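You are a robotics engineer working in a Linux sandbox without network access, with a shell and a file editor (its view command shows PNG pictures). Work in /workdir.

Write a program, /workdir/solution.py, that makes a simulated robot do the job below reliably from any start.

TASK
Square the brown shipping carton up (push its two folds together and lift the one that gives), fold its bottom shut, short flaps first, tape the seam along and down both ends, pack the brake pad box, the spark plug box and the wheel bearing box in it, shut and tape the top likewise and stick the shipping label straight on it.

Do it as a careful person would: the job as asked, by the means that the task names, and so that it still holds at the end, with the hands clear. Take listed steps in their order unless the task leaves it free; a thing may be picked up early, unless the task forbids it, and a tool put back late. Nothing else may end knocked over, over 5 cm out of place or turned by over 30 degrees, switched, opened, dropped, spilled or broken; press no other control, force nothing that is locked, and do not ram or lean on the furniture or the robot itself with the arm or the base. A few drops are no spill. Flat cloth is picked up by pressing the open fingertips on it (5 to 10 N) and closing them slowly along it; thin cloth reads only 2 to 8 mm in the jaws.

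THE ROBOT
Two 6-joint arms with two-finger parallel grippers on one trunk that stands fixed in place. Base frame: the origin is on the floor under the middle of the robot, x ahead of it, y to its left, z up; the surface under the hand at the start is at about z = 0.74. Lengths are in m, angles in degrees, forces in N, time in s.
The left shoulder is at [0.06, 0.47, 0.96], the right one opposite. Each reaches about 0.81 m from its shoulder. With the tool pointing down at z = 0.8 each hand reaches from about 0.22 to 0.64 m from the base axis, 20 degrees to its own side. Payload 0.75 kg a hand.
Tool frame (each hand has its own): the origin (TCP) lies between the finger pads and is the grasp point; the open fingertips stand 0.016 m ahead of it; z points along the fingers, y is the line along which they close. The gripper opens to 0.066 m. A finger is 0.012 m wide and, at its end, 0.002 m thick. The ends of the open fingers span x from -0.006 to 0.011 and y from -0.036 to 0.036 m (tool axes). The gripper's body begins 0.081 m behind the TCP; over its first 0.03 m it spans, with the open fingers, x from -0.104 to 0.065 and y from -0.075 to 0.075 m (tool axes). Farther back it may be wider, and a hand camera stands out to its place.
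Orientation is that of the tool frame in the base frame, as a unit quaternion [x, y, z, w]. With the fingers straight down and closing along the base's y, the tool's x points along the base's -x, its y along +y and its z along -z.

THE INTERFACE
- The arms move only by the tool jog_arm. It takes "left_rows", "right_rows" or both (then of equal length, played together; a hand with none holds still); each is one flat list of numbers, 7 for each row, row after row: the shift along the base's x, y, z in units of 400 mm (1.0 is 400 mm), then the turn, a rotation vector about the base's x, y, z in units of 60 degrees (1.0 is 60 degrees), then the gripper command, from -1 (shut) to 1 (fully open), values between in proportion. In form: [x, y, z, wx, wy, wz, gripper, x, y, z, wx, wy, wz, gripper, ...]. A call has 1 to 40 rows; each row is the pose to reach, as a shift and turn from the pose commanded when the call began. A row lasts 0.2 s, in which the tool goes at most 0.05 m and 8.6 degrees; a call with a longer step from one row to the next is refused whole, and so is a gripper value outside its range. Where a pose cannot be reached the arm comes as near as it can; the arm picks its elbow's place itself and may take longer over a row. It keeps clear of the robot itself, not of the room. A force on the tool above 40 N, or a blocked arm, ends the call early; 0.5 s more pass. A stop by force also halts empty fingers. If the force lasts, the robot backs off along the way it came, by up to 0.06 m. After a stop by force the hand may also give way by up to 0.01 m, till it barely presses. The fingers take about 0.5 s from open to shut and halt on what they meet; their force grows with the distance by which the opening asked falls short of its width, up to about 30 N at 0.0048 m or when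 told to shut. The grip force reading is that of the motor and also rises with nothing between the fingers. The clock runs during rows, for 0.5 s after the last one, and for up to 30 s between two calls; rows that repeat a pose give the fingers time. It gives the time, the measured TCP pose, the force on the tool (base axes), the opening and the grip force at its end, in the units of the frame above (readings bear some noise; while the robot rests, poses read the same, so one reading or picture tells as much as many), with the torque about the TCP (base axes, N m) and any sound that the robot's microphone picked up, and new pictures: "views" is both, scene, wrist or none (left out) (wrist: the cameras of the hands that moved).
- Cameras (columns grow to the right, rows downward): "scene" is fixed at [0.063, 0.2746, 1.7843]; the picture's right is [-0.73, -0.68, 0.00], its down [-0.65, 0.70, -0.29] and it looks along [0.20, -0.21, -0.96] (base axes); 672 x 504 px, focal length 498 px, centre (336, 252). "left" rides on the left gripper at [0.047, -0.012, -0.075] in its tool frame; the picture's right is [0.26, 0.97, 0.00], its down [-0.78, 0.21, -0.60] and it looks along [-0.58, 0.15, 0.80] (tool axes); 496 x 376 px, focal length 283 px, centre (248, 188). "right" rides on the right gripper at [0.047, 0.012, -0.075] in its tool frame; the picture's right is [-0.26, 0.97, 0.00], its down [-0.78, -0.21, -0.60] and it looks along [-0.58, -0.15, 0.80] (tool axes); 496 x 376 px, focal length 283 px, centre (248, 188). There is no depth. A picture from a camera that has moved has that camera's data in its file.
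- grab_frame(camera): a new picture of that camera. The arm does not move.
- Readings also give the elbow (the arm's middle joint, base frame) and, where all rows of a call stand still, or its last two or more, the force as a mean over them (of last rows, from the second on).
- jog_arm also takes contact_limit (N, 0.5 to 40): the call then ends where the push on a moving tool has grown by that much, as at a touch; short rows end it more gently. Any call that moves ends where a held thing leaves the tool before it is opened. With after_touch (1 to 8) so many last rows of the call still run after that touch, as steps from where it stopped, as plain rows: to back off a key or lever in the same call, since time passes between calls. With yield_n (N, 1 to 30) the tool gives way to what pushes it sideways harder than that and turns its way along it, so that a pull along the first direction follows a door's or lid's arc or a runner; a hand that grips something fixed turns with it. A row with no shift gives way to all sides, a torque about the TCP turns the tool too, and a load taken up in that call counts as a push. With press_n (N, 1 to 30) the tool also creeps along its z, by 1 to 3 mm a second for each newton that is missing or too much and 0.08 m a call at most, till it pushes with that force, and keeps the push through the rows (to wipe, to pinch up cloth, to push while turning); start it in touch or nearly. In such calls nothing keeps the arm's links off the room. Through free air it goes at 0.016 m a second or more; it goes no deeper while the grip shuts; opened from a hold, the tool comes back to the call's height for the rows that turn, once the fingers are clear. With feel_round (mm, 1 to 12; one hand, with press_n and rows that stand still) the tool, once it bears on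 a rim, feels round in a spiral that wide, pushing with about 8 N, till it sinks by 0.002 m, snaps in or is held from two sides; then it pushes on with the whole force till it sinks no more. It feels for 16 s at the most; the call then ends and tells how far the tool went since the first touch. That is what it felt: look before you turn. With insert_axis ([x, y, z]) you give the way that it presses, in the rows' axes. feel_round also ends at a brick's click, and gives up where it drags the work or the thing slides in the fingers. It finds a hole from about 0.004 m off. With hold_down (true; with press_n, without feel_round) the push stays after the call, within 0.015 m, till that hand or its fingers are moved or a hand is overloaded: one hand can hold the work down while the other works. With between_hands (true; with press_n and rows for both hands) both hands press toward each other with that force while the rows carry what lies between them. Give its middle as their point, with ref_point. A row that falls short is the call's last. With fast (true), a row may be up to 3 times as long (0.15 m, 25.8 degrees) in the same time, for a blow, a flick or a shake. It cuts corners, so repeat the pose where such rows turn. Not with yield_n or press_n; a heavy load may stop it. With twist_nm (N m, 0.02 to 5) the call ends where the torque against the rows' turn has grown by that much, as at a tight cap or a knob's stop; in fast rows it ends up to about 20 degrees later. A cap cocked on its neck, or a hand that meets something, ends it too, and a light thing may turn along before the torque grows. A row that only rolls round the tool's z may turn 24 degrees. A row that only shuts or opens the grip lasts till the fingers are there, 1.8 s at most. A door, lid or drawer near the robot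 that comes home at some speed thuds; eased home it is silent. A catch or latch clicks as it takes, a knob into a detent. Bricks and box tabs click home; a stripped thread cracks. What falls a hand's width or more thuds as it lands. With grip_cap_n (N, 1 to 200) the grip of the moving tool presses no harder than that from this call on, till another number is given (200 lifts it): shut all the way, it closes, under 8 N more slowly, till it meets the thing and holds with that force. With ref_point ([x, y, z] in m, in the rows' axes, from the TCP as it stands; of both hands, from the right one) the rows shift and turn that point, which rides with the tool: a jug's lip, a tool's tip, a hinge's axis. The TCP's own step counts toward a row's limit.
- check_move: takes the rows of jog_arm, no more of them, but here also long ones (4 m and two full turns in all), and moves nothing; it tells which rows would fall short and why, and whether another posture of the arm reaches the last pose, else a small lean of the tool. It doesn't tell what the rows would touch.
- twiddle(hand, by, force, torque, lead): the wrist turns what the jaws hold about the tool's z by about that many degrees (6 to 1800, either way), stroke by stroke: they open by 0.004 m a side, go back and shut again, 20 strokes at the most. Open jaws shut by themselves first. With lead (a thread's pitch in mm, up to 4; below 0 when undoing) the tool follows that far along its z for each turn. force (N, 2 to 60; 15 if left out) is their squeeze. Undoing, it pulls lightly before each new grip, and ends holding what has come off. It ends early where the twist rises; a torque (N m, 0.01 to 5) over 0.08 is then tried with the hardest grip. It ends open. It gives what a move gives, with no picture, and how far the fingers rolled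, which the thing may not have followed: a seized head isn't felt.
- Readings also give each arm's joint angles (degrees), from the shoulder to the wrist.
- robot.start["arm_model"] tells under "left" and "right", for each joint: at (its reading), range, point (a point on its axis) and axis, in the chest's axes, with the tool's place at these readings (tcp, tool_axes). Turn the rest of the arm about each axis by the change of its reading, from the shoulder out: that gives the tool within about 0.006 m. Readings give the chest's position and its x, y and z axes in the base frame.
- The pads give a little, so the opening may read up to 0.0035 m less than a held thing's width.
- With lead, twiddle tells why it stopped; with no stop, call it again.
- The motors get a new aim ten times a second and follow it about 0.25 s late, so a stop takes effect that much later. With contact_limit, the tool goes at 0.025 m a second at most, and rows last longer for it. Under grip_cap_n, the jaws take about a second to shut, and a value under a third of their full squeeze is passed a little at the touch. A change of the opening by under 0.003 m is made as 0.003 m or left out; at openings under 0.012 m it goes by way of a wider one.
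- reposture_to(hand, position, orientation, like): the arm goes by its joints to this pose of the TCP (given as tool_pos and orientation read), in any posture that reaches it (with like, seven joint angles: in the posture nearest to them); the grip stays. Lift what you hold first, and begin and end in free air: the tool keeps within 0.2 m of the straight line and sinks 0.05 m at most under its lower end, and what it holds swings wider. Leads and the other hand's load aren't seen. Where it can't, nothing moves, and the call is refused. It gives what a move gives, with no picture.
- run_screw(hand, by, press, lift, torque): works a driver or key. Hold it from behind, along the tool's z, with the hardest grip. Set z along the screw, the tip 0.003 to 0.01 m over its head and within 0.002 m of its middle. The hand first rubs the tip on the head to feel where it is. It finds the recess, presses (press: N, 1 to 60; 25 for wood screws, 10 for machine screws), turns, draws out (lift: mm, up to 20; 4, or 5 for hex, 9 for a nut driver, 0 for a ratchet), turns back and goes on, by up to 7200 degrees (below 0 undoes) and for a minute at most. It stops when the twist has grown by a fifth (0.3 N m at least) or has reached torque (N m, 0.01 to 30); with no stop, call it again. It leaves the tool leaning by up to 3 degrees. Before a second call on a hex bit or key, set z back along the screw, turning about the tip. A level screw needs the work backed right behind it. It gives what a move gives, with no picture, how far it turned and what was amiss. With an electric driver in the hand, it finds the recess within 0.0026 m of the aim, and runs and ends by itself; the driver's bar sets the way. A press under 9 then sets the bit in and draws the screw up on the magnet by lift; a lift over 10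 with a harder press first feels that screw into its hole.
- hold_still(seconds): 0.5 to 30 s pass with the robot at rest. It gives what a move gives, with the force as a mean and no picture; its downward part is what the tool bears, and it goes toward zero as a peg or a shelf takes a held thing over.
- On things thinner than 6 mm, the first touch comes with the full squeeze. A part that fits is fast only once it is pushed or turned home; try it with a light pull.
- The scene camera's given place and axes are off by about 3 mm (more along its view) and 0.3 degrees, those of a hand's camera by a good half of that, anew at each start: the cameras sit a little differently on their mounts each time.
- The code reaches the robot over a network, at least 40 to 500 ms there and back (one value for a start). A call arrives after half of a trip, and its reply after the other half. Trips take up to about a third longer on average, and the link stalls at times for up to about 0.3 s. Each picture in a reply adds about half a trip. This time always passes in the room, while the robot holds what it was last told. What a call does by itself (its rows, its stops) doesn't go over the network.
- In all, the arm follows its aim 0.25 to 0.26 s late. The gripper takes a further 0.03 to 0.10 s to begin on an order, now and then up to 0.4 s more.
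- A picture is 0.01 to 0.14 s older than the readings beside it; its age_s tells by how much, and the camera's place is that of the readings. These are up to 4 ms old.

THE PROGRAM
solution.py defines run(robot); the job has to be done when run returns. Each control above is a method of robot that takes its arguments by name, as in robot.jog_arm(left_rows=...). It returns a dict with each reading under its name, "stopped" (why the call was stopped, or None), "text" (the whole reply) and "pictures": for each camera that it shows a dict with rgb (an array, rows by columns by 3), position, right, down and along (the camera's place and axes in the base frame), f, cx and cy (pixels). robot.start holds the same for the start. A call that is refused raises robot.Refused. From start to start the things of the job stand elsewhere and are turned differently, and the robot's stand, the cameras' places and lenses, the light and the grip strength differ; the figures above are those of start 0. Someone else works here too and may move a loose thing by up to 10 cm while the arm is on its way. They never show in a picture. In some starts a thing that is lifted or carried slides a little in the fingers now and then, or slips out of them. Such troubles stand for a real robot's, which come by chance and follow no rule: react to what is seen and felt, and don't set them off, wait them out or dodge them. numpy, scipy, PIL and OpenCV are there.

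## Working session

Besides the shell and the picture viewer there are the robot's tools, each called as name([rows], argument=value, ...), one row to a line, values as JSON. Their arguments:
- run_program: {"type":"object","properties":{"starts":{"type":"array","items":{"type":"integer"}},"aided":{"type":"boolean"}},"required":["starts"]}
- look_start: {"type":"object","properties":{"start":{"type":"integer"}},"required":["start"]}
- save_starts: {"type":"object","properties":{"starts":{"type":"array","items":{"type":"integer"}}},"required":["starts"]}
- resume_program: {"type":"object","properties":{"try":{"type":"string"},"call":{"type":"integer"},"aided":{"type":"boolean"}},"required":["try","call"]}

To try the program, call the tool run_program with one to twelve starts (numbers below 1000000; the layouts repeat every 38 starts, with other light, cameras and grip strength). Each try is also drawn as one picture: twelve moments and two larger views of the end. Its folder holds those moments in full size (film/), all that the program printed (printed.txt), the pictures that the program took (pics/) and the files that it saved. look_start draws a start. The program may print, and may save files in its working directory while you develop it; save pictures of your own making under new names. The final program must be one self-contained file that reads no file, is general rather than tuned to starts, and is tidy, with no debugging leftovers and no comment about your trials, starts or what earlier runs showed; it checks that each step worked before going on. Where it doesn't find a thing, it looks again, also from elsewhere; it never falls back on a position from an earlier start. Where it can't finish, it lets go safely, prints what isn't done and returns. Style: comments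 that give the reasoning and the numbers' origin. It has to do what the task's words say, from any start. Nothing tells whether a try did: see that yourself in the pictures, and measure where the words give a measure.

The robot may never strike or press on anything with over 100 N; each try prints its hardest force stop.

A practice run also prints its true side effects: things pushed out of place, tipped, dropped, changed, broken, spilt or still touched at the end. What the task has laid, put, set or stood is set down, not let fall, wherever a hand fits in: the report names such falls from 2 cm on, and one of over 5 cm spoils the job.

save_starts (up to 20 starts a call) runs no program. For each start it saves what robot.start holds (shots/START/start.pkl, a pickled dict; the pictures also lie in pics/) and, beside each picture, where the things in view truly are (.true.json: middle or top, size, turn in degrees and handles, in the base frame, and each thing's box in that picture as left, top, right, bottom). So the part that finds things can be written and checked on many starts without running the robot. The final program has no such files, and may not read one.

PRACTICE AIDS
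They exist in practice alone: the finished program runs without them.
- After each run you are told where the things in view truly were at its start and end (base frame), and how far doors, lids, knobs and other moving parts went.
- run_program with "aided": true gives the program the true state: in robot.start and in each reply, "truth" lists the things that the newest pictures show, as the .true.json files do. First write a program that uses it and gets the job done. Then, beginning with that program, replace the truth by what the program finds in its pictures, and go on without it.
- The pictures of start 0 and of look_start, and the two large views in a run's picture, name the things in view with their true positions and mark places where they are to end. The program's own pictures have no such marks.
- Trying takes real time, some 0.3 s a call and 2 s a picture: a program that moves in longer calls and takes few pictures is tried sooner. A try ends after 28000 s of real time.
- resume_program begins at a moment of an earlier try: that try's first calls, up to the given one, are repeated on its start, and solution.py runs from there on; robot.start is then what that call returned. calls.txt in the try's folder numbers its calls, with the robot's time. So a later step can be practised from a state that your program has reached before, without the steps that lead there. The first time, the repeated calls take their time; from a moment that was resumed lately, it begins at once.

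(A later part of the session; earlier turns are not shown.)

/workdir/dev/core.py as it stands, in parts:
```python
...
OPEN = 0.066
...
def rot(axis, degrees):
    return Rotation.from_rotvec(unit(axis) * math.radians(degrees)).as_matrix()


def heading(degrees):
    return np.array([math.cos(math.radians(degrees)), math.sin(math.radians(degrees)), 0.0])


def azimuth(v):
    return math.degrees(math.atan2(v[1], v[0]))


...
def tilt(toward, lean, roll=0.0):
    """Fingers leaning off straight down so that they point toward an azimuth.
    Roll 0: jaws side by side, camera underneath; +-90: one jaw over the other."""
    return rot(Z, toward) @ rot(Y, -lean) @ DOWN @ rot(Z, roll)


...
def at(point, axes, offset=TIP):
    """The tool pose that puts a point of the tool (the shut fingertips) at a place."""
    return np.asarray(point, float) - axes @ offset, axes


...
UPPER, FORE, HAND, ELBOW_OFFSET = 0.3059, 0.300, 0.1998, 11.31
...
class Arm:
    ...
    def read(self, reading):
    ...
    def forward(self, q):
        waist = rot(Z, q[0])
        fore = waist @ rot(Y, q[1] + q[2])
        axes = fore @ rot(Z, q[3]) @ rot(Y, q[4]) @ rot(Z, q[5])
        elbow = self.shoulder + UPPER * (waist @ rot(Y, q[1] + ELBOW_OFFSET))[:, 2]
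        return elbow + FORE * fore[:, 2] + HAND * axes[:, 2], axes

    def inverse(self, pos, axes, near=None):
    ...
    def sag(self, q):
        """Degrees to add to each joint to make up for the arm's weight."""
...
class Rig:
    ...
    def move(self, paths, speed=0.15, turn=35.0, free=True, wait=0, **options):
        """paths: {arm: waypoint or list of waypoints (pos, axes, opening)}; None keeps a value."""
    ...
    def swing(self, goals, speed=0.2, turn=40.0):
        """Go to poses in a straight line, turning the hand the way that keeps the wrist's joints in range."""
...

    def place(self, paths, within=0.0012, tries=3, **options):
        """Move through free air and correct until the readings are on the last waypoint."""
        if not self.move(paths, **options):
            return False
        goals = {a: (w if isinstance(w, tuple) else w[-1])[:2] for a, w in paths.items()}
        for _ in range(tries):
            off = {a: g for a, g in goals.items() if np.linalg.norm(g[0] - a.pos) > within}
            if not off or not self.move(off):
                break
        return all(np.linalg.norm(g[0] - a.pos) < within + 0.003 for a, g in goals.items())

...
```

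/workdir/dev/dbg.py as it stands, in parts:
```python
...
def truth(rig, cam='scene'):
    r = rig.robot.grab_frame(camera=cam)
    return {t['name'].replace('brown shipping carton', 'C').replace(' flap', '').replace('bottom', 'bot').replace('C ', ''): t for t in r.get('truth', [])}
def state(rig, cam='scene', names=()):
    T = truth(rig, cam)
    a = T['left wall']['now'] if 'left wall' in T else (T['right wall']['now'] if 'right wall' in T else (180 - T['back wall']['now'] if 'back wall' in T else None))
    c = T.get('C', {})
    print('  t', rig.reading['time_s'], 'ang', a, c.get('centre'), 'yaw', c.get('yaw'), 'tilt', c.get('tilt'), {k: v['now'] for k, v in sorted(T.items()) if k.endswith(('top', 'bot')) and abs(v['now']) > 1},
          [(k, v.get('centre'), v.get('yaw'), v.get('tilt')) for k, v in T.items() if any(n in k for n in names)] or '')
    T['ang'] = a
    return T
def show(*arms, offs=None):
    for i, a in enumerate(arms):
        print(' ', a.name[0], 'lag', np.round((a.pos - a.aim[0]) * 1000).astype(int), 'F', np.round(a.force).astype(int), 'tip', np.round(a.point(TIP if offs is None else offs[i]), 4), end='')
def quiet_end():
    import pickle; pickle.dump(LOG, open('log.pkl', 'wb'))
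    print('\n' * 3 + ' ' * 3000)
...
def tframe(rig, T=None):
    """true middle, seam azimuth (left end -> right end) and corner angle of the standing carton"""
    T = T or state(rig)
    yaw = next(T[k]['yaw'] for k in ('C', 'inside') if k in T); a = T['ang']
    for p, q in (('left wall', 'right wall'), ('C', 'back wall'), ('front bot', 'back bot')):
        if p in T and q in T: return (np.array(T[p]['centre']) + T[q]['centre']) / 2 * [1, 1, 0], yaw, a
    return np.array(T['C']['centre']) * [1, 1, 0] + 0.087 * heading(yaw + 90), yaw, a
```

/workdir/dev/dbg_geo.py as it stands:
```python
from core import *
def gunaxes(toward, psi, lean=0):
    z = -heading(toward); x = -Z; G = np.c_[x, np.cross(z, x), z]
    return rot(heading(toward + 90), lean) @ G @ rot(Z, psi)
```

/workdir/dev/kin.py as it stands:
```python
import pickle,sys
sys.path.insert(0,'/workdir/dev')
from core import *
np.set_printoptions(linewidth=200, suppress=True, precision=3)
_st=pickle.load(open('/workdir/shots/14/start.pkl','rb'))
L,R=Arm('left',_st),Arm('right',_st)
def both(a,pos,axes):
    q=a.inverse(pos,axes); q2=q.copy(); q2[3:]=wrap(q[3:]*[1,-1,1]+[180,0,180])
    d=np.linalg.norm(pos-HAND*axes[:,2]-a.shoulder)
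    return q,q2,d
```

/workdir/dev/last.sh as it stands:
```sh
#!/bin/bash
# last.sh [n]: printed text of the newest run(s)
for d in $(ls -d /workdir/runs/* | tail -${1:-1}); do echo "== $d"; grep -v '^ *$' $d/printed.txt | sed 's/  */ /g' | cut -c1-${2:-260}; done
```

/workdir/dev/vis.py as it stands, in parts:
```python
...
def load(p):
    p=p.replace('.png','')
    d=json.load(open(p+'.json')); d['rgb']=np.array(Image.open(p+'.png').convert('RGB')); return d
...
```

```bash
cd /workdir; for f in e12 e13_plough e15 e17 e18 e19 tapelib e20 e21 e22; do echo "#### $f"; cat dev/$f.py; done
```

```text
#### e12
def run(robot):
    rig=Rig(robot); L,R=rig.arms
    cx,cy=0.408-0.01,0.105
    RL=tilt(-90,25,-90); RR=tilt(90,22,90)
    oL=jaw(RL,Y); oR=jaw(RR,-Y); yl=cy+0.12; yr=cy-0.29
    rig.move({L:at([cx,yl+0.02,0.88],RL,oL)+(OPEN,),R:at([cx,yr-0.02,0.86],RR,oR)+(OPEN,)})
    rig.move({L:at([cx,yl+0.014,0.755],RL,oL),R:at([cx,yr-0.018,0.755],RR,oR)},speed=0.1)
    rig.move({L:at([cx,yl+0.014,0.736],RL,oL),R:at([cx,yr-0.018,0.733],RR,oR)},speed=0.02,free=False)
    zl=L.point(oL)[2]; zr=R.point(oR)[2]; hl,hr=0.0025,0.009; print(zl,zr)
    for d in (0.012,0.009,0.006,0.003):
        rig.move({L:at([cx,yl+d,zl+hl],RL,oL),R:at([cx,yr-d,zr+hr],RR,oR)},speed=0.02)
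    def both(a,F,shift=0,w=OPEN,lean=25):
        t=math.radians(a); A=np.array([cx,yl-shift,zl+hl]); C=np.array([cx,yl-shift-0.24-0.17*math.cos(t),zr+0.003+0.17*math.sin(t)])
        f=F*unit(A-C); RR=tilt(90,max(22,a-10),90)
        return at(A,tilt(-90,lean,-90),oL*[1,w/OPEN,1])+(w,-Y*abs(f[1])),at(C,RR,oR)+(None,f)
    def go(seq,fn,speed=0.05,**kw):
        w=[fn(*s) for s in seq]; rig.move({L:[x[0] for x in w],R:[x[1] for x in w]},speed=speed,free=False,turn=20,**kw); show(L,R,offs=(oL,oR)); T=state(rig)
    go([(2,0),(2,14),(8,14)],both)
    go([(18,12,0.02,OPEN,30),(30,10,0.04,OPEN,40),(40,7,0.05,OPEN,48),(50,4,0.06,OPEN,56)],both)
    ell=0.147
    def tip(xe,yA,phi,a,leanL,leanR,pitch,yaw=0,F=3):
        Fr=rot(Z,yaw)@rot(Y,phi); t=math.radians(a)
        A=np.array([xe,yA,0.74])+Fr@[-ell,0,0.003]; C=A+Fr@[0,-0.24-0.17*math.cos(t),0.17*math.sin(t)]; d=unit(A-C)
        return at(A,Fr@tilt(-90,leanL,-90)@rot(Y,-pitch),oL)+(None,-F*d),at(C,Fr@tilt(90,leanR,90)@rot(Y,-pitch),oR)+(None,F*d)
    y=yl-0.06
    go([(0.545,y,8,52,60,45,0),(0.46,y,10,54,64,50,0)],tip)
    go([(0.46,y,20,55,70,55,5),(0.46,y,30,56,76,60,10)],tip)
    go([(0.46,y,40,57,82,65,15),(0.46,y,50,58,88,70,20)],tip)
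    go([(0.46,y,60,59,92,72,25),(0.455,y,70,60,96,74,30)],tip)
    go([(0.445,y,80,61,100,75,35),(0.43,y,90,62,100,75,40)],tip)
    go([(0.40,y,90,70,105,65,40,-15)],tip)
    go([(0.38,0.14,90,90,115,50,40,-25)],tip)
    go([(0.38,0.12,90,105,122,42,40,-30)],tip)
    go([(0.38,0.10,90,120,130,35,40,-35)],tip)
    for a,y in ((105,0.12),(90,0.14),(75,0.15),(55,0.17),(30,0.19)):
        go([(0.38,y,90,a,130,35,40,-35+(120-a)/3,0)],tip)
    robot.hold_still(seconds=10); state(rig)
    quiet_end()
#### e13_plough
def run(robot):
    rig=Rig(robot); L,R=rig.arms
    def go(seq,fn,speed=0.05,turn=20,**kw):
        w=[fn(*s) for s in seq]; rig.move({L:[x[0] for x in w],R:[x[1] for x in w]},speed=speed,free=False,turn=turn,**kw); show(L,R); return state(rig)
    c,yaw,a=tframe(rig); print(c,yaw,a); u=heading(yaw); H=0.9235
    def plough(ang,lean,sl,r=0.086,F=3,off=0.004):
        out=[]
        for s in (-1,1):
            t=math.radians(ang); o=s*u; n=math.sin(t)*Z+math.cos(t)*o; A=tilt(azimuth(-o),lean,90*s)
            P=c+0.12*o+H*Z+r*(math.cos(t)*Z-math.sin(t)*o)+off*n
            out.append(at(P,A,np.array([0,(0.035+0.445*sl)*np.sign(-A[:,1]@o),0.0155-sl]))+(OPEN,-F*unit(o+Z)))
        return out
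    def short(ang,lean,r=0.055,F=3,off=0.004):
        out=[]
        for s in (-1,1):
            t=math.radians(ang); o=s*u; n=math.sin(t)*Z+math.cos(t)*o; A=tilt(azimuth(-o),lean,0)
            P=c+0.12*o+H*Z+r*(math.cos(t)*Z-math.sin(t)*o)+off*n
            out.append(at(P,A,TIP+[-0.006*np.clip(5*A[:,0]@n,-1,1),0,0])+(0.0,-F*n))
        return out
    w=plough(0,-12,0.01,0.086,0,0.04); rig.swing({L:w[0],R:w[1]}); w=plough(0,-12,0.01,0.086,0,0.012); rig.place({L:w[0],R:w[1]}); state(rig)
    go([(0,-12,0.01,0.086,0),(5,-12,0.014)],plough,speed=0.02)
    go([(15,-12,0.020)],plough,speed=0.03)
    go([(25,-12,0.025)],plough,speed=0.03)
    go([(36,-12,0,0.054),(45,-5,0,0.052),(55,0,0,0.05)],plough)
    go([(55,0,0,0.05,0,0.05)],plough)
    w=short(45,30,0.055,0,0.05); rig.swing({L:(L.pos+0.04*Z-0.06*u,),R:(R.pos+0.04*Z+0.06*u,)}) if 0 else rig.move({L:(L.pos+0.04*Z-0.06*u,),R:(R.pos+0.04*Z+0.06*u,)})
    rig.swing({L:(L.pos,w[0][1],0),R:(R.pos,w[1][1],0)}); rig.place({L:w[0],R:w[1]})
    go([(45,35,0.052),(60,35,0.052),(75,35,0.052),(90,30,0.052)],short)
    go([(90,30,0.052,0),(75,35,0.052,0),(55,35,0.052,0)],short)
    go([(75,35,0.052),(90,30,0.052),(105,25,0.05),(115,22,0.05)],short)
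    go([(105,25,0.05,0),(90,30,0.05,0),(60,35,0.05,0)],short)
    quiet_end()
#### e15
def run(robot):
    rig=Rig(robot); L,R=rig.arms
    def go(seq,fn,speed=0.05,turn=20,**kw):
        w=[fn(*s) for s in seq]; rig.move({L:[x[0] for x in w],R:[x[1] for x in w]},speed=speed,free=False,turn=turn,**kw); show(L,R); return state(rig)
    c,yaw,a=tframe(rig); print(c,yaw,a)
    rig.move({L:(L.pos+0.07*Z+0.05*Y,),R:(R.pos+0.07*Z-0.03*Y,None,OPEN)})
    def pinch(c,yaw,z,w): return (c-0.085*heading(yaw+90)+z*Z,tilt(yaw+180,22),w)
    rig.swing({L:(np.array([0.33,0.28,1.06]),tilt(-60,35),0),R:pinch(c,yaw,1.06,OPEN)})
    rig.place({R:pinch(c,yaw,0.995,OPEN)},speed=0.08)
    rig.move({R:pinch(c,yaw,0.995,0)},wait=3); state(rig); print(R.width)
    c1=np.array([0.39,-0.04,0]); y1=-35
    for f in (0.5,1):
        rig.move({R:[pinch(c+g*(c1-c),yaw+g*(y1-yaw),0.996,0) for g in np.linspace(f-0.5,f,6)[1:]]},turn=20); state(rig)
    rig.move({R:(None,None,0.04)},wait=2); rig.move({R:(R.pos+0.06*Z,)})
    c,yaw,a=tframe(rig); print(c,yaw,a); v=heading(yaw+90); H=0.9275
    def long(ang,lean,r=0.06,F=2,off=0.004):
        out=[]
        for s in (1,-1):
            t=math.radians(ang); o=s*v; n=math.sin(t)*Z+math.cos(t)*o; A=tilt(azimuth(-o)+(40 if s>0 else 0),lean,0)
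            P=c+0.085*o+H*Z+r*(math.cos(t)*Z-math.sin(t)*o)+off*n
            out.append(at(P,A,TIP+[-0.006*np.clip(5*A[:,0]@n,-1,1),0,0])+(0.0,-F*n))
        return out
    w=long(0,45,0.14,0,0.03); rig.swing({L:w[0],R:w[1]}); w=long(0,45,0.07,0,0.015); rig.place({L:w[0],R:w[1]}); state(rig)
    go([(0,45,0.07,0),(10,45,0.07)],long,speed=0.02)
    go([(20,45,0.065),(30,45,0.06)],long,speed=0.03)
    go([(45,45,0.055),(60,45,0.055)],long)
    go([(75,45,0.055),(90,45,0.055,4)],long)
    go([(95,45,0.055,5)],long)
    go([(90,45,0.055,0),(70,45,0.055,0),(50,45,0.055,0),(30,45,0.055,0)],long)
    quiet_end()
#### e17
def run(robot):
    rig=Rig(robot); L,R=rig.arms
    def go(seq,fn,speed=0.05,turn=20,**kw):
        w=[fn(*s) for s in seq]; rig.move({L:[x[0] for x in w],R:[x[1] for x in w]},speed=speed,free=False,turn=turn,**kw); show(L,R); return state(rig)
    c,yaw,a=tframe(rig); print(c,yaw,a); u=heading(yaw); v=heading(yaw+90); H=0.9235
    def short(ang,r=0.055,F=3,off=0.004):
        out=[]
        for s in (-1,1):
            t=math.radians(ang); o=s*u; n=math.sin(t)*Z+math.cos(t)*o
            A=tilt(yaw,15,0) if s<0 else rot(u,10)@tilt(yaw,0,0)
            P=c+0.12*o+H*Z+r*(math.cos(t)*Z-math.sin(t)*o)+off*n+(0.012*v if s>0 else 0)
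            out.append(at(P,A,TIP+[-0.006*np.clip(5*A[:,0]@n,-1,1),0,0])+(0.0,-F*n))
        return out
    w=short(90,0.05,0,0.11); print(w[1][1][:,2]); rig.swing({L:w[0],R:w[1]}); w=short(70,0.05,0,0.015); rig.place({L:w[0],R:w[1]}); state(rig)
    go([(90,0.05),(105,0.05),(120,0.05),(135,0.05),(145,0.05)],short)
    robot.hold_still(seconds=20); state(rig)
    go([(135,0.05,0),(120,0.05,0),(105,0.05,0),(90,0.05,0),(90,0.05,0,0.11)],short)
    c,yaw,a=tframe(rig); print(c,yaw,a); v=heading(yaw+90); H=0.9275
    def long(ang,lean,r=0.06,F=2,off=0.004):
        out=[]
        for s in (1,-1):
            t=math.radians(ang); o=s*v; n=math.sin(t)*Z+math.cos(t)*o; A=tilt(azimuth(-o)+(40 if s>0 else 0),lean,0)
            P=c+0.085*o+H*Z+r*(math.cos(t)*Z-math.sin(t)*o)+off*n
            out.append(at(P,A,TIP+[-0.006*np.clip(5*A[:,0]@n,-1,1),0,0])+(0.0,-F*n))
        return out
    w=long(0,45,0.12,0,0.03); rig.swing({L:w[0],R:w[1]}); w=long(0,45,0.07,0,0.015); rig.place({L:w[0],R:w[1]}); state(rig)
    go([(0,45,0.07,0),(10,45,0.07)],long,speed=0.02)
    go([(20,45,0.065),(30,45,0.06)],long,speed=0.03)
    go([(45,45,0.055),(60,45,0.055)],long)
    go([(75,45,0.055),(90,45,0.055,4)],long)
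    go([(95,45,0.055,5)],long); robot.hold_still(seconds=15); state(rig)
    go([(90,45,0.055,0),(70,45,0.055,0),(50,45,0.055,0),(30,45,0.055,0)],long)
    quiet_end()
#### e18
def compliance(a):
    q=a.joints; here=a.forward(q)[0]
    J=np.array([a.forward(q+0.01*e)[0]-here for e in np.eye(6)])/math.radians(0.01)
    return J.T@np.diag(np.radians(SOFTNESS))@J
def run(robot):
    rig=Rig(robot); L,R=rig.arms
    extra={L:np.zeros(3),R:np.zeros(3)}
    def go(seq,fn,speed=0.05,turn=20,gain=0.6,**kw):
        w=[fn(*s) for s in seq]; rig.move({a:[x[i][:3]+(x[i][3]+extra[a],) for x in w] for i,a in enumerate((L,R))},speed=speed,free=False,turn=turn,**kw); show(L,R)
        for a in (L,R): extra[a]=extra[a]+gain*np.linalg.solve(compliance(a)+0.001*np.eye(3),a.aim[0]-a.pos)
        print(np.round(extra[L],1),np.round(extra[R],1)); return state(rig)
    c,yaw,a=tframe(rig); print(c,yaw,a); v=heading(yaw+90); u=heading(yaw); H=0.9275
    def long(ang,lean,r=0.06,g=1,off=0.004):
        out=[]
        for s in (1,-1):
            t=math.radians(ang); o=s*v; n=math.sin(t)*Z+math.cos(t)*o; A=tilt(azimuth(-o)+(40 if s>0 else 0),lean,0)
            P=c+0.085*o+H*Z+r*(math.cos(t)*Z-math.sin(t)*o)+off*n
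            out.append(at(P,A,TIP+[-0.006*np.clip(5*A[:,0]@n,-1,1),0,0])+(0.0,-g*0.45*min(ang/44,1)/r*n))
        return out
    w=long(0,45,0.12,0,0.03); rig.swing({L:w[0],R:w[1]}); w=long(0,45,0.072,0,0.015); rig.place({L:w[0],R:w[1]}); state(rig)
    print(np.round(compliance(L)*1000,1),np.round(compliance(R)*1000,1))
    go([(0,45,0.072),(10,45,0.072)],long,speed=0.02)
    go([(20,45,0.071)],long,speed=0.03)
    go([(30,45,0.070)],long,speed=0.03)
    go([(42,45,0.068)],long,speed=0.03)
    go([(55,45,0.066)],long,speed=0.03)
    go([(70,47,0.064)],long)
    go([(82,50,0.062)],long)
    go([(90,50,0.06)],long,gain=0); robot.hold_still(seconds=20); state(rig)
    extra[L]*=0; extra[R]*=0
    go([(80,50,0.06,0.7),(65,47,0.06,0.3),(50,45,0.06,0),(30,45,0.06,0)],long)
    quiet_end()
#### e19
def run(robot):
    rig=Rig(robot); L,R=rig.arms
    c,yaw,a=tframe(rig); print(c,yaw,a); v=heading(yaw+90); u=heading(yaw); H=0.9315
    ROLLER=np.array([0.1415,-0.0485,0]); GRIP=np.array([-0.042,-0.017,-0.002])
    G0=rot(Z,10); g=np.array([0.432,-0.331,0.769]); p=g+G0@GRIP; A=G0@tilt(0,33,180)
    AL=tilt(yaw,38,0)
    def rep():
        T=truth(rig); t=T.get('red tape gun')
        if t: 
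            cen=R.axes.T@(t['centre']-R.pos); h=R.axes.T@(t['handles'][0]-R.pos); d=cen-h
            print(np.round(R.joints),'centre',cen,'handle',h,'beta',round(math.degrees(math.atan2(d[2],d[0]))),t['tilt'],t['foot_top_z'])
    def hold(s,z,F=0): return at(c+s*u+z*Z,AL,TIP+[0.004,0,0])+(OPEN,-F*Z)
    rig.move({L:(L.pos+0.06*Z,),R:(R.pos+0.03*Z-0.08*v,)})
    rig.swing({R:(p+0.15*Z,A,OPEN),L:hold(-0.03,1.03)}); print(R.joints)
    rig.place({R:(p+0.035*Z,A),L:hold(-0.03,0.985)},speed=0.1); print(R.joints)
    rig.place({R:(p,A)},speed=0.05); rep()
    rig.move({R:(None,None,0)},wait=5,free=False); print(R.width,R.squeeze); rep()
    rig.move({R:(p+0.1*Z,A,None,3*Z)},speed=0.05,free=False); rep()
    rig.move({R:(p+0.32*Z,A)},speed=0.1,free=False); rep()
    rig.move({L:[hold(-0.03,0.965,1),hold(-0.03,H,12)]},speed=0.03,free=False); show(L); state(rig)
    def pose(s,z,psi,F=(0,0)):
        G=gunaxes(yaw+90,psi); return c+s*u+z*Z+G@(GRIP-ROLLER),G@tilt(0,40,180),None,3*Z+F[0]*u+F[1]*Z
    rig.swing({R:pose(0.21,0.93,3)[:2]}); rep(); rig.place({R:pose(0.16,0.885,3)}); rep(); show(R); raw(rig); rig.look('left')
    quiet_end()
#### tapelib
ROLLER=np.array([0.1415,-0.0485,0]); GRIP=np.array([-0.042,-0.017,-0.002]); SEAT=tilt(0,41,180)
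def tapetools(rig,c,yaw,H):
    L,R=rig.arms; robot=rig.robot; v=heading(yaw+90); u=heading(yaw)
    R.contact=SEAT.T@(ROLLER-GRIP); R.load=3.3; R.load_at=SEAT.T@(np.array([0.03,0,0])-GRIP)
    AL=tilt(yaw,38,0); AS=tilt(yaw-50,45,0)
    def hold(s,z,F=0): return at(c+s*u+z*Z,AL,TIP+[0.004,0,0])+(OPEN,-F*Z)
    def side(s,z,F=0): return at(c+s*u+0.058*v+z*Z,AS,TIP+[0.004,0,0])+(0.0,-F*Z)
    def pose(s,z,psi,F=(0,0),dv=0):
        G=gunaxes(yaw+90,psi); return c+s*u+dv*v+z*Z+G@(GRIP-ROLLER),G@SEAT,None,F[0]*u+F[1]*Z
    def rep():
        p=R.point(R.contact)-c; d=R.point(R.contact)-R.aim[0]-R.aim[1]@R.contact
        r=robot.grab_frame(camera='scene'); T={t['name']:t for t in r['truth']}; g=T.get('red tape gun')
        G=R.axes@SEAT.T
        print('t',rig.reading['time_s'],'rol',np.round(1000*np.array([p@u,p@v,p[2]])),'lag',np.round(1000*np.array([d@u,d@v,d[2]])),'F',np.round([R.force@u,R.force@v,R.force[2]]),'psi',round(math.degrees(math.atan2(G[:,0]@u,-G[2,0]))),
           g and np.array([1000*(g['centre']-c)@u,1000*(g['centre']-c)@v,1000*g['foot_top_z'][0],g['tilt']]).round(),
           [(t.get('centre')[:2],t.get('now')) for k,t in T.items() if k.endswith('left wall')], [round(t['now']) for k,t in sorted(T.items()) if 'bottom' in k])
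    def go(*seq,speed=0.03,**kw):
        rig.move({R:[pose(*s) for s in seq]},speed=speed,turn=15,free=False,**kw); rep()
    return hold,side,pose,rep,go
#### e20
def run(robot):
    rig=Rig(robot); L,R=rig.arms
    c=np.array([0.3955,-0.0385,0]); yaw=-37; v=heading(yaw+90); u=heading(yaw); H=0.9315
    hold,side,pose,rep,go=tapetools(rig,c,yaw,H); R.learn(); L.push=-12*Z; L.learn()
    rig.move({L:hold(-0.03,H,18)},free=False)
    go((0.140,0.882,0),(0.135,0.882,0,(-2,0)),wait=2)
    for F in (3,4,5,6): go((0.135,0.882,0,(-F,0)),wait=2)
    for z in (0.895,0.91,0.925,0.935,0.945): go((0.135,z,0,(-6,0)))
    go((0.12,0.947,3,(-3,0)))
    go((0.11,0.94,5,(-3,-8)))
    go((0.08,0.938,10,(-3,-10)))
    go((0.04,0.938,15,(-3,-10)))
    quiet_end()
#### e21
def run(robot):
    rig=Rig(robot); L,R=rig.arms
    c=np.array([0.3955,-0.0385,0]); yaw=-37; v=heading(yaw+90); u=heading(yaw); H=0.9315
    hold,side,pose,rep,go=tapetools(rig,c,yaw,H); R.push=-u-9*Z; R.learn(); L.push=-17*Z; L.learn()
    rig.move({L:[hold(-0.03,H,0),hold(-0.05,0.98)]},speed=0.05); rep()
    rig.move({L:[side(-0.03,0.98),side(-0.03,H+0.002)]},speed=0.06); rig.move({L:side(-0.03,H,16)},free=False); rep()
    go((-0.04,0.937,30,(-1,-10)))
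    go((-0.08,0.937,38,(-1,-10)))
    go((-0.115,0.937,45,(-1,-9)))
    go((-0.125,0.937,48,(0,-5)))
    go((-0.135,0.93,50,(1,-2)))
    go((-0.136,0.92,50,(5,-1)))
    go((-0.136,0.90,50,(6,-1)))
    go((-0.136,0.87,50,(6,-1)))
    for psi in (40,30,20):
        go((-0.136,0.87,psi,(5,-1)))
    go((-0.136,0.87,20,(0,0)),(-0.17,0.875,30,(0,0)))
    go((-0.17,0.95,30,(0,0)),speed=0.06)
    rig.move({L:[side(-0.03,H,0),side(-0.03,1.0)]},speed=0.06); rig.move({L:(L.pos+0.2*Y,),R:(R.pos-0.15*v,)}); rep()
    quiet_end()
#### e22
def run(robot):
    rig=Rig(robot); L,R=rig.arms
    c=np.array([0.3955,-0.0385,0]); yaw=-37; v=heading(yaw+90); u=heading(yaw); H=0.9315
    hold,side,pose,rep,go=tapetools(rig,c,yaw,H); R.learn()
    G0=rot(Z,10); g=np.array([0.432,-0.331,0.769]); p=g+G0@GRIP; A=G0@tilt(0,41,180)
    rig.move({R:(R.pos+[0.08,-0.14,0.06],)})
    rig.swing({R:(p+0.3*Z,A)}); raw(rig); print(R.joints)
    rig.move({R:(p+0.02*Z,A)},speed=0.1); raw(rig); print(R.joints)
    R.load=0; rig.move({R:(p-0.003*Z,A)},speed=0.02,free=False); raw(rig)
    rig.move({R:(None,None,OPEN)},wait=3,free=False); rig.move({R:(p+0.15*Z,A)},speed=0.1); raw(rig); R.contact=np.zeros(3)
    def clamp(c,z,phi,gap,F,pitch=0):
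        out={}
        for a,s in ((L,1),(R,-1)):
            A=rot(v,phi)@tilt(azimuth(-s*v),90,0); A=A@rot(Y,pitch)
            out[a]=at(c+z*Z+s*(0.089+gap)*v,A)+(OPEN,-s*F*v)
        return out
    for phi0,phi1 in ((-170,10),(170,-10),(-135,45),(135,-45)):
        for a in (L,R):
            q=None; print(phi0,a.name,end=' ')
            for phi in np.linspace(phi0,phi1,5):
                w=clamp(c,0.9,phi,0,0)[a]; q=a.inverse(*w[:2],q); print(np.round(q[3:]),end=' ')
            print(np.round(q[:3]))
    print(np.round(clamp(c,0.9,0,0,0,25)[R][1][:,2],2))
    quiet_end()
```

```bash
cd /workdir; ls runs | tail -20; dev/last.sh; ls runs/050*/ runs/050*/film; cat dev/mont.py
```

```text
031_start14
032_start14
033_start14
034_start14
035_start14
036_start14
037_start14
038_start14
039_start14
040_start14
041_start14
042_start14
043_start14
044_start14
045_start14
046_start14
047_start14
048_start14
049_start14
050_start14
== /workdir/runs/050_start14
 t 391.4 ang 87.7 [0.341, -0.106, 0.876] yaw -37.0 tilt 90 {'back bot': 90.3, 'front bot': 90.2, 'left bot': 90.1, 'right bot': 90.0} 
[-27.967 40.6642 52.4804 -46.8336 84.0495 -69.9543] [ 59.2527 -12.4513 129.442 -41.1977 22.5283 -147.261 ]
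 l lag [ 2 4 -7] F [15 3 -3] tip [0.4525 0.0378 0.8581] r lag [-2 0 -3] F [ -7 -10 0] tip [ 0.3392 -0.111 0.8622][-29. 55. 60. -65. 79. -51.] [ 56. 20. 142. -171. 52. -19.]
 t 404.1 ang 87.7 [0.346, -0.101, 0.876] yaw -36.0 tilt 90 {'back bot': 90.3, 'front bot': 90.2, 'left bot': 90.0, 'right bot': 90.0} 
 l lag [ 1 2 -9] F [13 2 -2] tip [0.4516 0.0363 0.9257] r lag [-3 2 -1] F [-2 -3 -3] tip [ 0.3384 -0.1088 0.934 ][-28. 45. 68. -69. 76. -38.] [ 58. 9. 143. -164. 49. -39.]
 t 406.5 ang 87.7 [0.346, -0.107, 0.917] yaw -38.0 tilt 97 {'back bot': 90.3, 'front bot': 90.2, 'left bot': 90.0, 'right bot': 90.0} 
CLIP 6 ('right', array([ 53., 18., 144., -178., 72., -97.]))
 l lag [-6 -6 -1] F [-3 7 2] tip [0.4441 0.0285 0.9389] r lag [ 27 -24 -2] F [-4 -5 2] tip [ 0.37 -0.1376 0.9379][ -28. 49. 81. -104. 83. 56.] [ 51. 19. 144. -171. 73. -105.]
 t 410.9 ang 87.7 [0.405, -0.147, 0.889] yaw -30.0 tilt 94 {'back bot': 90.3, 'front bot': 90.2, 'left bot': 90.0, 'right bot': 90.0} 
CLIP 22 ('right', array([ 45., 8., 142., -199., 46., -143.]))
 l lag [ 3 5 -9] F [12 6 -3] tip [0.454 0.0395 0.8805] r lag [17 0 28] F [ -6 -17 19] tip [ 0.3587 -0.1116 0.9193][-28. 55. 57. -66. 83. 127.] [ 55. 10. 139. -164. 40. -171.]
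 t 416.6 ang 87.7 None yaw None tilt None {'back bot': 90.2, 'back top': 8.7, 'front bot': 90.2, 'left bot': 90.0, 'right bot': 90.0} 
CLIP 6 ('right', array([ 57., 21., 139., -166., 44., -202.]))
REMARK 418.4 ['stopped in row 4 (right hand): the force on the tool passed its limit at 41 N (the readings are from after the stop); the commanded pose is now the measured one']
 l lag [0 0 0] F [-3 3 -2] tip [0.4614 0.0466 0.8566] r lag [0 0 0] F [0 0 2] tip [ 0.3684 -0.1045 0.92 ][-27. 56. 59. -65. 80. 128.] [ 55. 13. 137. -164. 45. -169.]
 t 418.4 ang 87.7 None yaw None tilt None {'back bot': 90.2, 'back top': 2.0, 'front bot': 90.2, 'left bot': 90.0, 'right bot': 90.0} 
CLIP 28 ('right', array([ 55., 22., 139., -167., 49., -186.]))
REMARK 422.7 ['stopped in row 17 (right hand): the force on the tool passed its limit at 40 N (the readings are from after the stop); the commanded pose is now the measured one']
 l lag [0 0 0] F [-2 2 0] tip [0.4712 0.0482 0.8488] r lag [0 0 0] F [ 1 -1 -1] tip [ 0.3753 -0.1031 0.9212][-27. 55. 60. -64. 77. 131.] [ 54. 16. 137. -166. 52. -169.]
 t 422.7 ang 87.7 None yaw None tilt None {'back bot': 90.2, 'back top': 4.7, 'front bot': 90.2, 'left bot': 90.0, 'right bot': 90.0} 
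CLIP 24 ('right', array([ 55., 25., 138., -168., 52., -190.]))
REMARK 426.2 ['stopped in row 13 (right hand): the force on the tool passed its limit at 40 N (the readings are from after the stop); the commanded pose is now the measured one']
 l lag [0 0 0] F [-1 0 0] tip [0.4759 0.0499 0.8387] r lag [0 0 0] F [2 0 1] tip [ 0.3794 -0.1024 0.9226][-27. 56. 60. -64. 75. 132.] [ 53. 18. 137. -168. 56. -170.]
 t 426.2 ang 87.7 None yaw None tilt None {'back bot': 90.2, 'back top': 4.5, 'front bot': 90.2, 'left bot': 90.0, 'right bot': 90.0} 
CLIP 7 ('right', array([ 53., -10., 138., -160., 30., -181.]))
 t 428.9 ang 87.7 [0.439, -0.129, 0.876] yaw -21.0 tilt 90 {'back bot': 90.2, 'back top': 2.8, 'front bot': 90.2, 'front top': -3.0, 'left bot': 90.0, 'right bot': 90.0} 
runs/050_start14/:
calls.txt
film
film.png
log.pkl
pics
printed.txt
solution.py

runs/050_start14/film:
00_372s.png
01_391s.png
02_392s.png
03_404s.png
04_407s.png
05_411s.png
06_417s.png
07_419s.png
08_423s.png
09_426s.png
10_429s.png
11_429s.png
#!/usr/bin/env python3
"""mont.py [-c cols] [-s scale] files... -> /tmp/m.png"""
import sys,os
from PIL import Image,ImageDraw
a=sys.argv[1:]; cols=3; sc=1.0; out='/tmp/m.png'; crop=None
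while a and a[0].startswith('-'):
    if a[0]=='-c': cols=int(a[1])
    if a[0]=='-s': sc=float(a[1])
    if a[0]=='-o': out=a[1]
    if a[0]=='-r': crop=tuple(map(int,a[1].split(',')))
    a=a[2:]
if os.path.exists(out): os.remove(out)
ims=[Image.open(f).convert('RGB') for f in a]
if crop: ims=[i.crop(crop) for i in ims]
ims=[i.resize((int(i.width*sc),int(i.height*sc)),Image.LANCZOS) for i in ims]
w=max(i.width for i in ims); h=max(i.height for i in ims); cols=min(cols,len(ims))
W=Image.new('RGB',(w*cols,h*((len(ims)+cols-1)//cols)))
for k,(i,f) in enumerate(zip(ims,a)):
    ImageDraw.Draw(i).text((2,2),'/'.join(f.split('/')[-3:])[-36:],fill=(255,255,0)); W.paste(i,((k%cols)*w,(k//cols)*h))
W.save(out); print(W.size)
```

```bash
cd /workdir; python dev/mont.py -c 3 -s 0.8 runs/050_start14/film/0[1-6]*.png
```

```text
(1536, 640)
```

View /tmp/m.png

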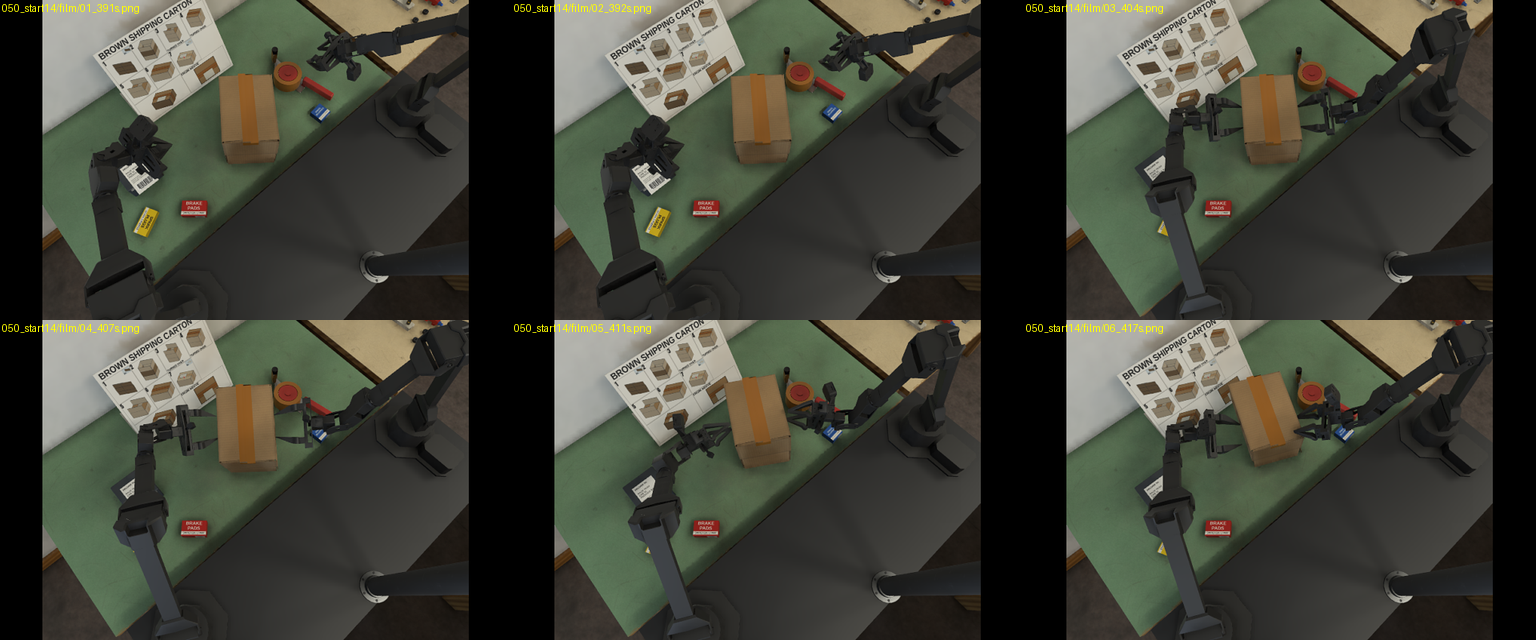

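View /workdir/start0/pics/000_scene.png

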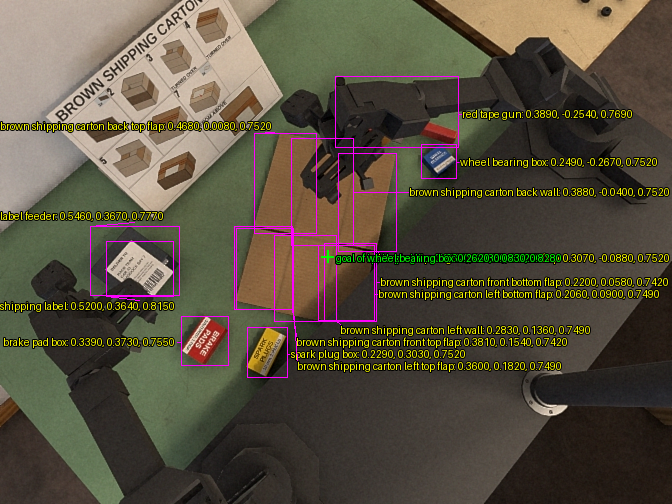

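```bash
cd /workdir
cat dev/k2.py | head -30; cat > /tmp/f.py <<'E'
import sys,pickle; exec(open('/workdir/dev/core.py').read())
np.set_printoptions(linewidth=200, suppress=True, precision=0)
st=pickle.load(open('/workdir/shots/14/start.pkl','rb')); L,R=Arm('left',st),Arm('right',st)
def clamp(c,yaw,a,z,phi,pitch):
    s=a.side; v=heading(yaw+90)
    A=rot(v,phi)@tilt(azimuth(-s*v),90,0)@rot(Y,pitch)
    return at(c+z*Z+s*0.089*v,A)
c=np.array([0.39,-0.04,0]); yaw=-36
for a,seq,near in ((L,[(0.85,160,-28),(0.94,160,-25),(0.94,115,-28),(0.94,70,-25),(0.94,25,-10),(0.94,-20,15),(0.82,-20,32)],[0,0,0,-60,80,-50]),
              (R,[(0.85,160,-25),(0.94,160,-15),(0.94,115,-10),(0.94,70,0),(0.94,25,10),(0.94,-20,15),(0.82,-20,28)],[0,0,0,0,-50,160])):
    q=np.array(near,float)
    for z,phi,p in seq:
        w=clamp(c,yaw,a,z,phi,p); q=a.inverse(*w,q); wr=w[0]-HAND*w[1][:,2]
        print(a.name,z,phi,p,q,np.round(1000*wr),round(np.linalg.norm(wr-a.shoulder),3))
E
python /tmp/f.py
```

```text
from kin import *
from dbg_geo import *
ROLLER=np.array([0.1415,-0.0485,0]); GRIP=np.array([-0.042,-0.017,-0.002])
for roll in (0,180):
  print('roll',roll)
  for gy,g in ((10,(0.432,-0.331)),(4,(0.38,-0.25)),(22,(0.58,-0.43)),(4,(0.58,-0.43)),(22,(0.38,-0.25))):
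    G0=rot(Z,gy); print(' pick',gy,g,*np.round(both(R,np.array([*g,0.769])+G0@GRIP,G0@tilt(0,33,roll))[:2]))
  for yaw in (-37,-20,-55):
    c=np.array([0.397,-0.0365,0]); u=heading(yaw)
    for s,z,psi in ((0.135,0.885,3),(0.122,0.943,8),(0.04,0.943,15),(-0.04,0.943,30),(-0.122,0.943,45),(-0.135,0.88,50)):
        G=gunaxes(yaw+90,psi); q,q2,d=both(R,c+s*u+z*Z+G@(GRIP-ROLLER),G@tilt(0,40,roll)); print(yaw,s,psi,np.round(q),np.round(q2[3:]),round(d,3))
left 0.85 160 -28 [-30.  53.  67. -68.  74. -42.] [526. 206. 945.] 0.536
left 0.94 160 -25 [-29.  46.  64. -68.  81. -51.] [ 532.  208. 1026.] 0.544
left 0.94 115 -28 [-29.  39.  87. -91.  68.  11.] [480. 240. 983.] 0.48
left 0.94 70 -25 [ -28.   49.   84. -107.   84.   63.] [488. 240. 909.] 0.488
left 0.94 25 -10 [-27.  62.  56. -96.  98.  92.] [554. 213. 906.] 0.56
left 0.94 -20 15 [-28.  52.  59. -76.  88. 131.] [549. 211. 992.] 0.554
left 0.82 -20 32 [-30.  54.  69. -67.  70. 140.] [518. 203. 927.] 0.531
right 0.85 160 -25 [ 58.  21. 141.  16. -48. 153.] [ 198. -252.  936.] 0.259
right 0.94 160 -15 [ 55.   6. 143.   9. -46. 155.] [ 200. -269.  992.] 0.247
right 0.94 115 -10 [ 59.  14. 144.  15. -65. 109.] [ 186. -264.  956.] 0.242
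right 0.94 70 0 [ 51.  18. 145.  -4. -73.  71.] [ 211. -286.  940.] 0.239
right 0.94 25 10 [ 47.  10. 144. -14. -56.  31.] [ 226. -293.  974.] 0.243
right 0.94 -20 15 [ 55.   6. 143.   9. -46. -25.] [ 200. -269.  992.] 0.247
right 0.82 -20 28 [ 58.  26. 139.  18. -49. -28.] [ 198. -245.  915.] 0.267
```

```bash
cd /workdir; python - <<'E'
s=open('dev/core.py').read()
s=s.replace('''    def place(self, paths''','''    def reposture(self, arm, pos, axes, wrist):
        """Go to a pose by the joints, with the wrist's angles near these."""
        q = arm.inverse(pos, axes, np.r_[0, 0, 0, wrist])
        lead, turned = arm.forward(q + arm.sag(q))
        q[[0, 3, 5]] *= -arm.side
        self.reading = self.robot.reposture_to(hand=arm.name, position=lead.tolist(), like=np.insert(q, 2, 0).tolist(),
                                               orientation=Rotation.from_matrix(turned).as_quat().tolist())
        for a in self.arms:
            a.read(self.reading)
        arm.command, arm.aim, arm.slack = (lead, turned), (arm.pos, arm.axes), np.zeros(6)

    def place(self, paths''')
open('dev/core.py','w').write(s)
E
cat > dev/e24.py <<'E'
def run(robot):
    rig=Rig(robot); L,R=rig.arms
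    c,yaw,a=tframe(rig); v=heading(yaw+90); u=heading(yaw)
    def clamp(z,phi,gap,F,pitch):
        out={}
        for a,s in ((L,1),(R,-1)):
            A=rot(v,phi)@tilt(azimuth(-s*v),90,0)@rot(Y,pitch[s<0])
            out[a]=at(c+z*Z+s*(0.091+gap)*v,A)+(OPEN,-s*F*v)
        return out
    def rep():
        T=truth(rig)
        print('  ',rig.reading['time_s'],[(k,np.round([1000*(T[k]['centre']-c)@u,1000*(T[k]['centre']-c)@v,1000*T[k]['centre'][2]]),T[k]['yaw'],T[k]['tilt']) for k in ('C','back wall','left wall','right wall') if k in T])
    def go(*seq,speed=0.06,**kw):
        w=[clamp(*s) for s in seq]; rig.move({a:[x[a] for x in w] for a in (L,R)},speed=speed,turn=20,free=False,**kw); show(L,R); print(np.round(L.joints),np.round(R.joints)); rep()
    w=clamp(0.98,160,0.045,0,(-45,-45))
    rig.swing({L:w[L]}); rig.reposture(R,*w[R][:2],[10,-30,155]); print(rig.reading['text']); print(L.joints,R.joints,R.pos-w[R][0])
    rig.place(clamp(0.855,160,0.02,0,(-28,-25))); print(L.joints,R.joints); rep()
    F=12
    go((0.855,160,0,0,(-28,-25)),(0.855,160,0,F,(-28,-25)),speed=0.02)
    go((0.875,160,0,F,(-28,-25)),speed=0.03)
    go((0.935,160,0,F,(-25,-15)))
    go((0.94,115,0,F,(-28,-10)))
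    go((0.94,70,0,F,(-25,0)))
    go((0.94,25,0,F,(-10,10)))
    go((0.935,-20,0,F,(15,15)))
    go((0.835,-20,0,F,(32,28)))
    go((0.808,-20,0,F,(32,28)),speed=0.02)
    go((0.808,-20,0,0,(32,28)),(0.812,-20,0.03,0,(32,28)),speed=0.03)
    rig.move({L:(L.pos+0.03*v+0.2*Z-0.05*u,),R:(R.pos-0.03*v+0.2*Z,)}); state(rig); rep()
    quiet_end()
E
cat dev/core.py dev/dbg.py dev/e24.py > solution.py
```

```text
(no output)
```

resume_program(try="049_start14", call=238, aided=true)

```text
start 14: the program crashed; ended at 407 s after 7 calls; force stops 0; side effects: none; picture: runs/051_start14/film.png
truly, at the start (base frame, m): brown shipping carton middle [0.408, 0.105, 0.742], turned -90.0 degrees; brake pad box middle [0.298, 0.289, 0.755], turned -132.0 degrees; brown shipping carton inside top [0.363, 0.105, 0.828], turned -90.0 degrees; spark plug box middle [0.37, 0.435, 0.752], turned 118.0 degrees; wheel bearing box middle [0.273, -0.29, 0.752], turned -84.0 degrees; shipping label middle [0.493, 0.355, 0.815], turned -90.0 degrees; brown shipping carton back bottom flap middle [0.314, -0.065, 0.752], turned to 0.0 degrees (shut 90.0, open 0.0); label feeder middle [0.519, 0.355, 0.777], turned -90.0 degrees; brown shipping carton back wall middle [0.408, -0.065, 0.752], turned to 178.0 degrees (shut 90.0, open 0.0); brown shipping carton front bottom flap middle [0.314, 0.105, 0.742], turned to 0.0 degrees (shut 90.0, open 0.0); brown shipping carton left bottom flap middle [0.318, 0.14, 0.749], turned to 0.0 degrees (shut 90.0, open 0.0); brown shipping carton left wall middle [0.408, 0.14, 0.749], turned to 2.0 degrees (shut 90.0, open 0.0); brown shipping carton back top flap middle [0.502, -0.065, 0.752], turned to 0.0 degrees (shut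 90.0, open 0.0); brown shipping carton front top flap middle [0.502, 0.105, 0.742], turned to 0.0 degrees (shut 90.0, open 0.0); brown shipping carton left top flap middle [0.498, 0.14, 0.749], turned to 0.0 degrees (shut 90.0, open 0.0); red tape gun middle [0.432, -0.331, 0.769], turned 10.0 degrees
truly, at the end (base frame, m): brown shipping carton middle [0.341, -0.106, 0.876], turned -37.0 degrees; brake pad box middle [0.298, 0.289, 0.755], turned -132.0 degrees; brown shipping carton inside top [0.393, -0.036, 0.921], turned -37.0 degrees; spark plug box middle [0.37, 0.435, 0.752], turned 118.0 degrees; wheel bearing box middle [0.273, -0.29, 0.752], turned -84.0 degrees; shipping label middle [0.493, 0.355, 0.815], turned -90.0 degrees; brown shipping carton back wall middle [0.451, 0.029, 0.876], turned to 92.3 degrees (shut 90.0, open 0.0); brown shipping carton front top flap middle [0.342, -0.105, 0.783], turned to 2.2 degrees (shut 90.0, open 0.0); brown shipping carton back top flap middle [0.45, 0.029, 0.783], turned to 0.7 degrees (shut 90.0, open 0.0); brown shipping carton front bottom flap middle [0.367, -0.071, 0.927], turned to 90.2 degrees (shut 90.0, open 0.0); brown shipping carton back bottom flap middle [0.425, -0.005, 0.927], turned to 90.3 degrees (shut 90.0, open 0.0); brown shipping carton left bottom flap middle [0.332, 0.008, 0.923], turned to 90.1 degrees (shut 90.0, open 0.0); brown shipping carton right bottom flap middle [0.46, -0.084, 0.923], turned to 90.0 degrees (shut 90.0, open 0.0); brown shipping carton left wall middle [0.299, 0.035, 0.876], turned to 87.7 degrees (shut 90.0, open 0.0); brown shipping carton left top flap middle [0.299, 0.035, 0.787], turned to -0.0 degrees (shut 90.0, open 0.0); red tape gun middle [0.433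, -0.318, 0.769], turned 11.0 degrees
truly, parts that move: brown shipping carton back bottom flap turns from 90 (shut) to 0 (open) degrees: 0 at the start, 0 to 90.3 on the way, 90.3 at the end; brown shipping carton back wall turns from 90 (shut) to 0 (open) degrees: 178 at the start, 92.3 to 178 on the way, 92.3 at the end; brown shipping carton front bottom flap turns from 90 (shut) to 0 (open) degrees: 0 at the start, 0 to 90.2 on the way, 90.2 at the end; brown shipping carton left bottom flap turns from 90 (shut) to 0 (open) degrees: 0 at the start, 0 to 90.1 on the way, 90.1 at the end; brown shipping carton left wall turns from 90 (shut) to 0 (open) degrees: 2 at the start, 2 to 87.7 on the way, 87.7 at the end; brown shipping carton back top flap turns from 90 (shut) to 0 (open) degrees: 0 at the start, 0 to 0.7 on the way, 0.7 at the end; brown shipping carton front top flap turns from 90 (shut) to 0 (open) degrees: 0 at the start, 0 to 2.2 on the way, 2.2 at the end; brown shipping carton left top flap turns from 90 (shut) to 0 (open) degrees: 0 at the start, 0 to 0 on the way, -0 at the end
  t 391.4 ang 87.7 [0.341, -0.106, 0.876] yaw -37.0 tilt 90 {'back bot': 90.3, 'front bot': 90.2, 'front top': 2.2, 'left bot': 90.1, 'right bot': 90.0} 
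time_s: 403.2
left_tool_pos: [0.481, 0.0841, 0.9944]
left_orientation: [-0.343, 0.846, -0.311, -0.264]
left_wrist_force: [-9.2, 5.1, -1.2]
left_moment: [-0.07, -0.07, 0.03]
left_width: 0.066
left_grasp_force: 0.1
left_joint angles: [27.6, 37.4, 0.0, 59.3, 48.6, 78.6, 63.7]
left_elbow: [0.2629, 0.3639, 1.162]
right_tool_pos: [0.3054, -0.1552, 0.9864]
right_orientation: [0.785, 0.468, 0.406, -0.019]
right_wrist_force: [0.9, -0.8, -2.8]
right_moment: [-0.02, -0.06, 0.09]
right_width: 0.066
right_grasp_force: 0.1
right_joint angles: [62.3, -11.1, 0.0, 130.2, 127.0, -26.5, 41.9]
right_elbow: [0.06, -0.47, 1.266]
chest position: [0.0, -0.0001, 0.9601]
chest axes: [[1.0, 0.0, 0.0], [0.0, 1.0, 0.0], [0.0, 0.0, 1.0]]
[-27.6073  37.3549  59.2199 -48.5653  78.661  -63.7035] [ 62.4253 -11.2073 130.2597 126.9096 -26.7082  42.1441] [ 0.0003 -0.0021 -0.0039]
[-26.7291  55.0944  61.0921 -66.3796  78.8308 -43.5842] [ 58.228   18.0629 144.0803  17.4235 -49.1641 152.259 ]
Traceback (most recent call last):
  File "solution.py", line 337, in run
    rig.place(clamp(0.855,160,0.02,0,(-28,-25))); print(L.joints,R.joints); rep()
                                                                            ~~~^^
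  File "solution.py", line 332, in rep
    print('  ',rig.reading['time_s'],[(k,np.round([1000*(T[k]['centre']-c)@u,1000*(T[k]['centre']-c)@v,1000*T[k]['centre'][2]]),T[k]['yaw'],T[k]['tilt']) for k in ('C','back wall','left wall','right wall') if k in T])
                                                                                                                                ~~~~^^^^^^^
KeyError: 'yaw'
```

```bash
cd /workdir; dev/last.sh 1 330
```

```text
== /workdir/runs/051_start14
 t 391.4 ang 87.7 [0.341, -0.106, 0.876] yaw -37.0 tilt 90 {'back bot': 90.3, 'front bot': 90.2, 'front top': 2.2, 'left bot': 90.1, 'right bot': 90.0} 
time_s: 403.2
left_tool_pos: [0.481, 0.0841, 0.9944]
left_orientation: [-0.343, 0.846, -0.311, -0.264]
left_wrist_force: [-9.2, 5.1, -1.2]
left_moment: [-0.07, -0.07, 0.03]
left_width: 0.066
left_grasp_force: 0.1
left_joint angles: [27.6, 37.4, 0.0, 59.3, 48.6, 78.6, 63.7]
left_elbow: [0.2629, 0.3639, 1.162]
right_tool_pos: [0.3054, -0.1552, 0.9864]
right_orientation: [0.785, 0.468, 0.406, -0.019]
right_wrist_force: [0.9, -0.8, -2.8]
right_moment: [-0.02, -0.06, 0.09]
right_width: 0.066
right_grasp_force: 0.1
right_joint angles: [62.3, -11.1, 0.0, 130.2, 127.0, -26.5, 41.9]
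right_elbow: [0.06, -0.47, 1.266]
chest position: [0.0, -0.0001, 0.9601]
chest axes: [[1.0, 0.0, 0.0], [0.0, 1.0, 0.0], [0.0, 0.0, 1.0]]
[-27.6073 37.3549 59.2199 -48.5653 78.661 -63.7035] [ 62.4253 -11.2073 130.2597 126.9096 -26.7082 42.1441] [ 0.0003 -0.0021 -0.0039]
[-26.7291 55.0944 61.0921 -66.3796 78.8308 -43.5842] [ 58.228 18.0629 144.0803 17.4235 -49.1641 152.259 ]
Traceback (most recent call last):
 File "solution.py", line 337, in run
 rig.place(clamp(0.855,160,0.02,0,(-28,-25))); print(L.joints,R.joints); rep()
 ~~~^^
 File "solution.py", line 332, in rep
 print(' ',rig.reading['time_s'],[(k,np.round([1000*(T[k]['centre']-c)@u,1000*(T[k]['centre']-c)@v,1000*T[k]['centre'][2]]),T[k]['yaw'],T[k]['tilt']) for k in ('C','back wall','left wall','right wall') if k in T])
 ~~~~^^^^^^^
KeyError: 'yaw'
```

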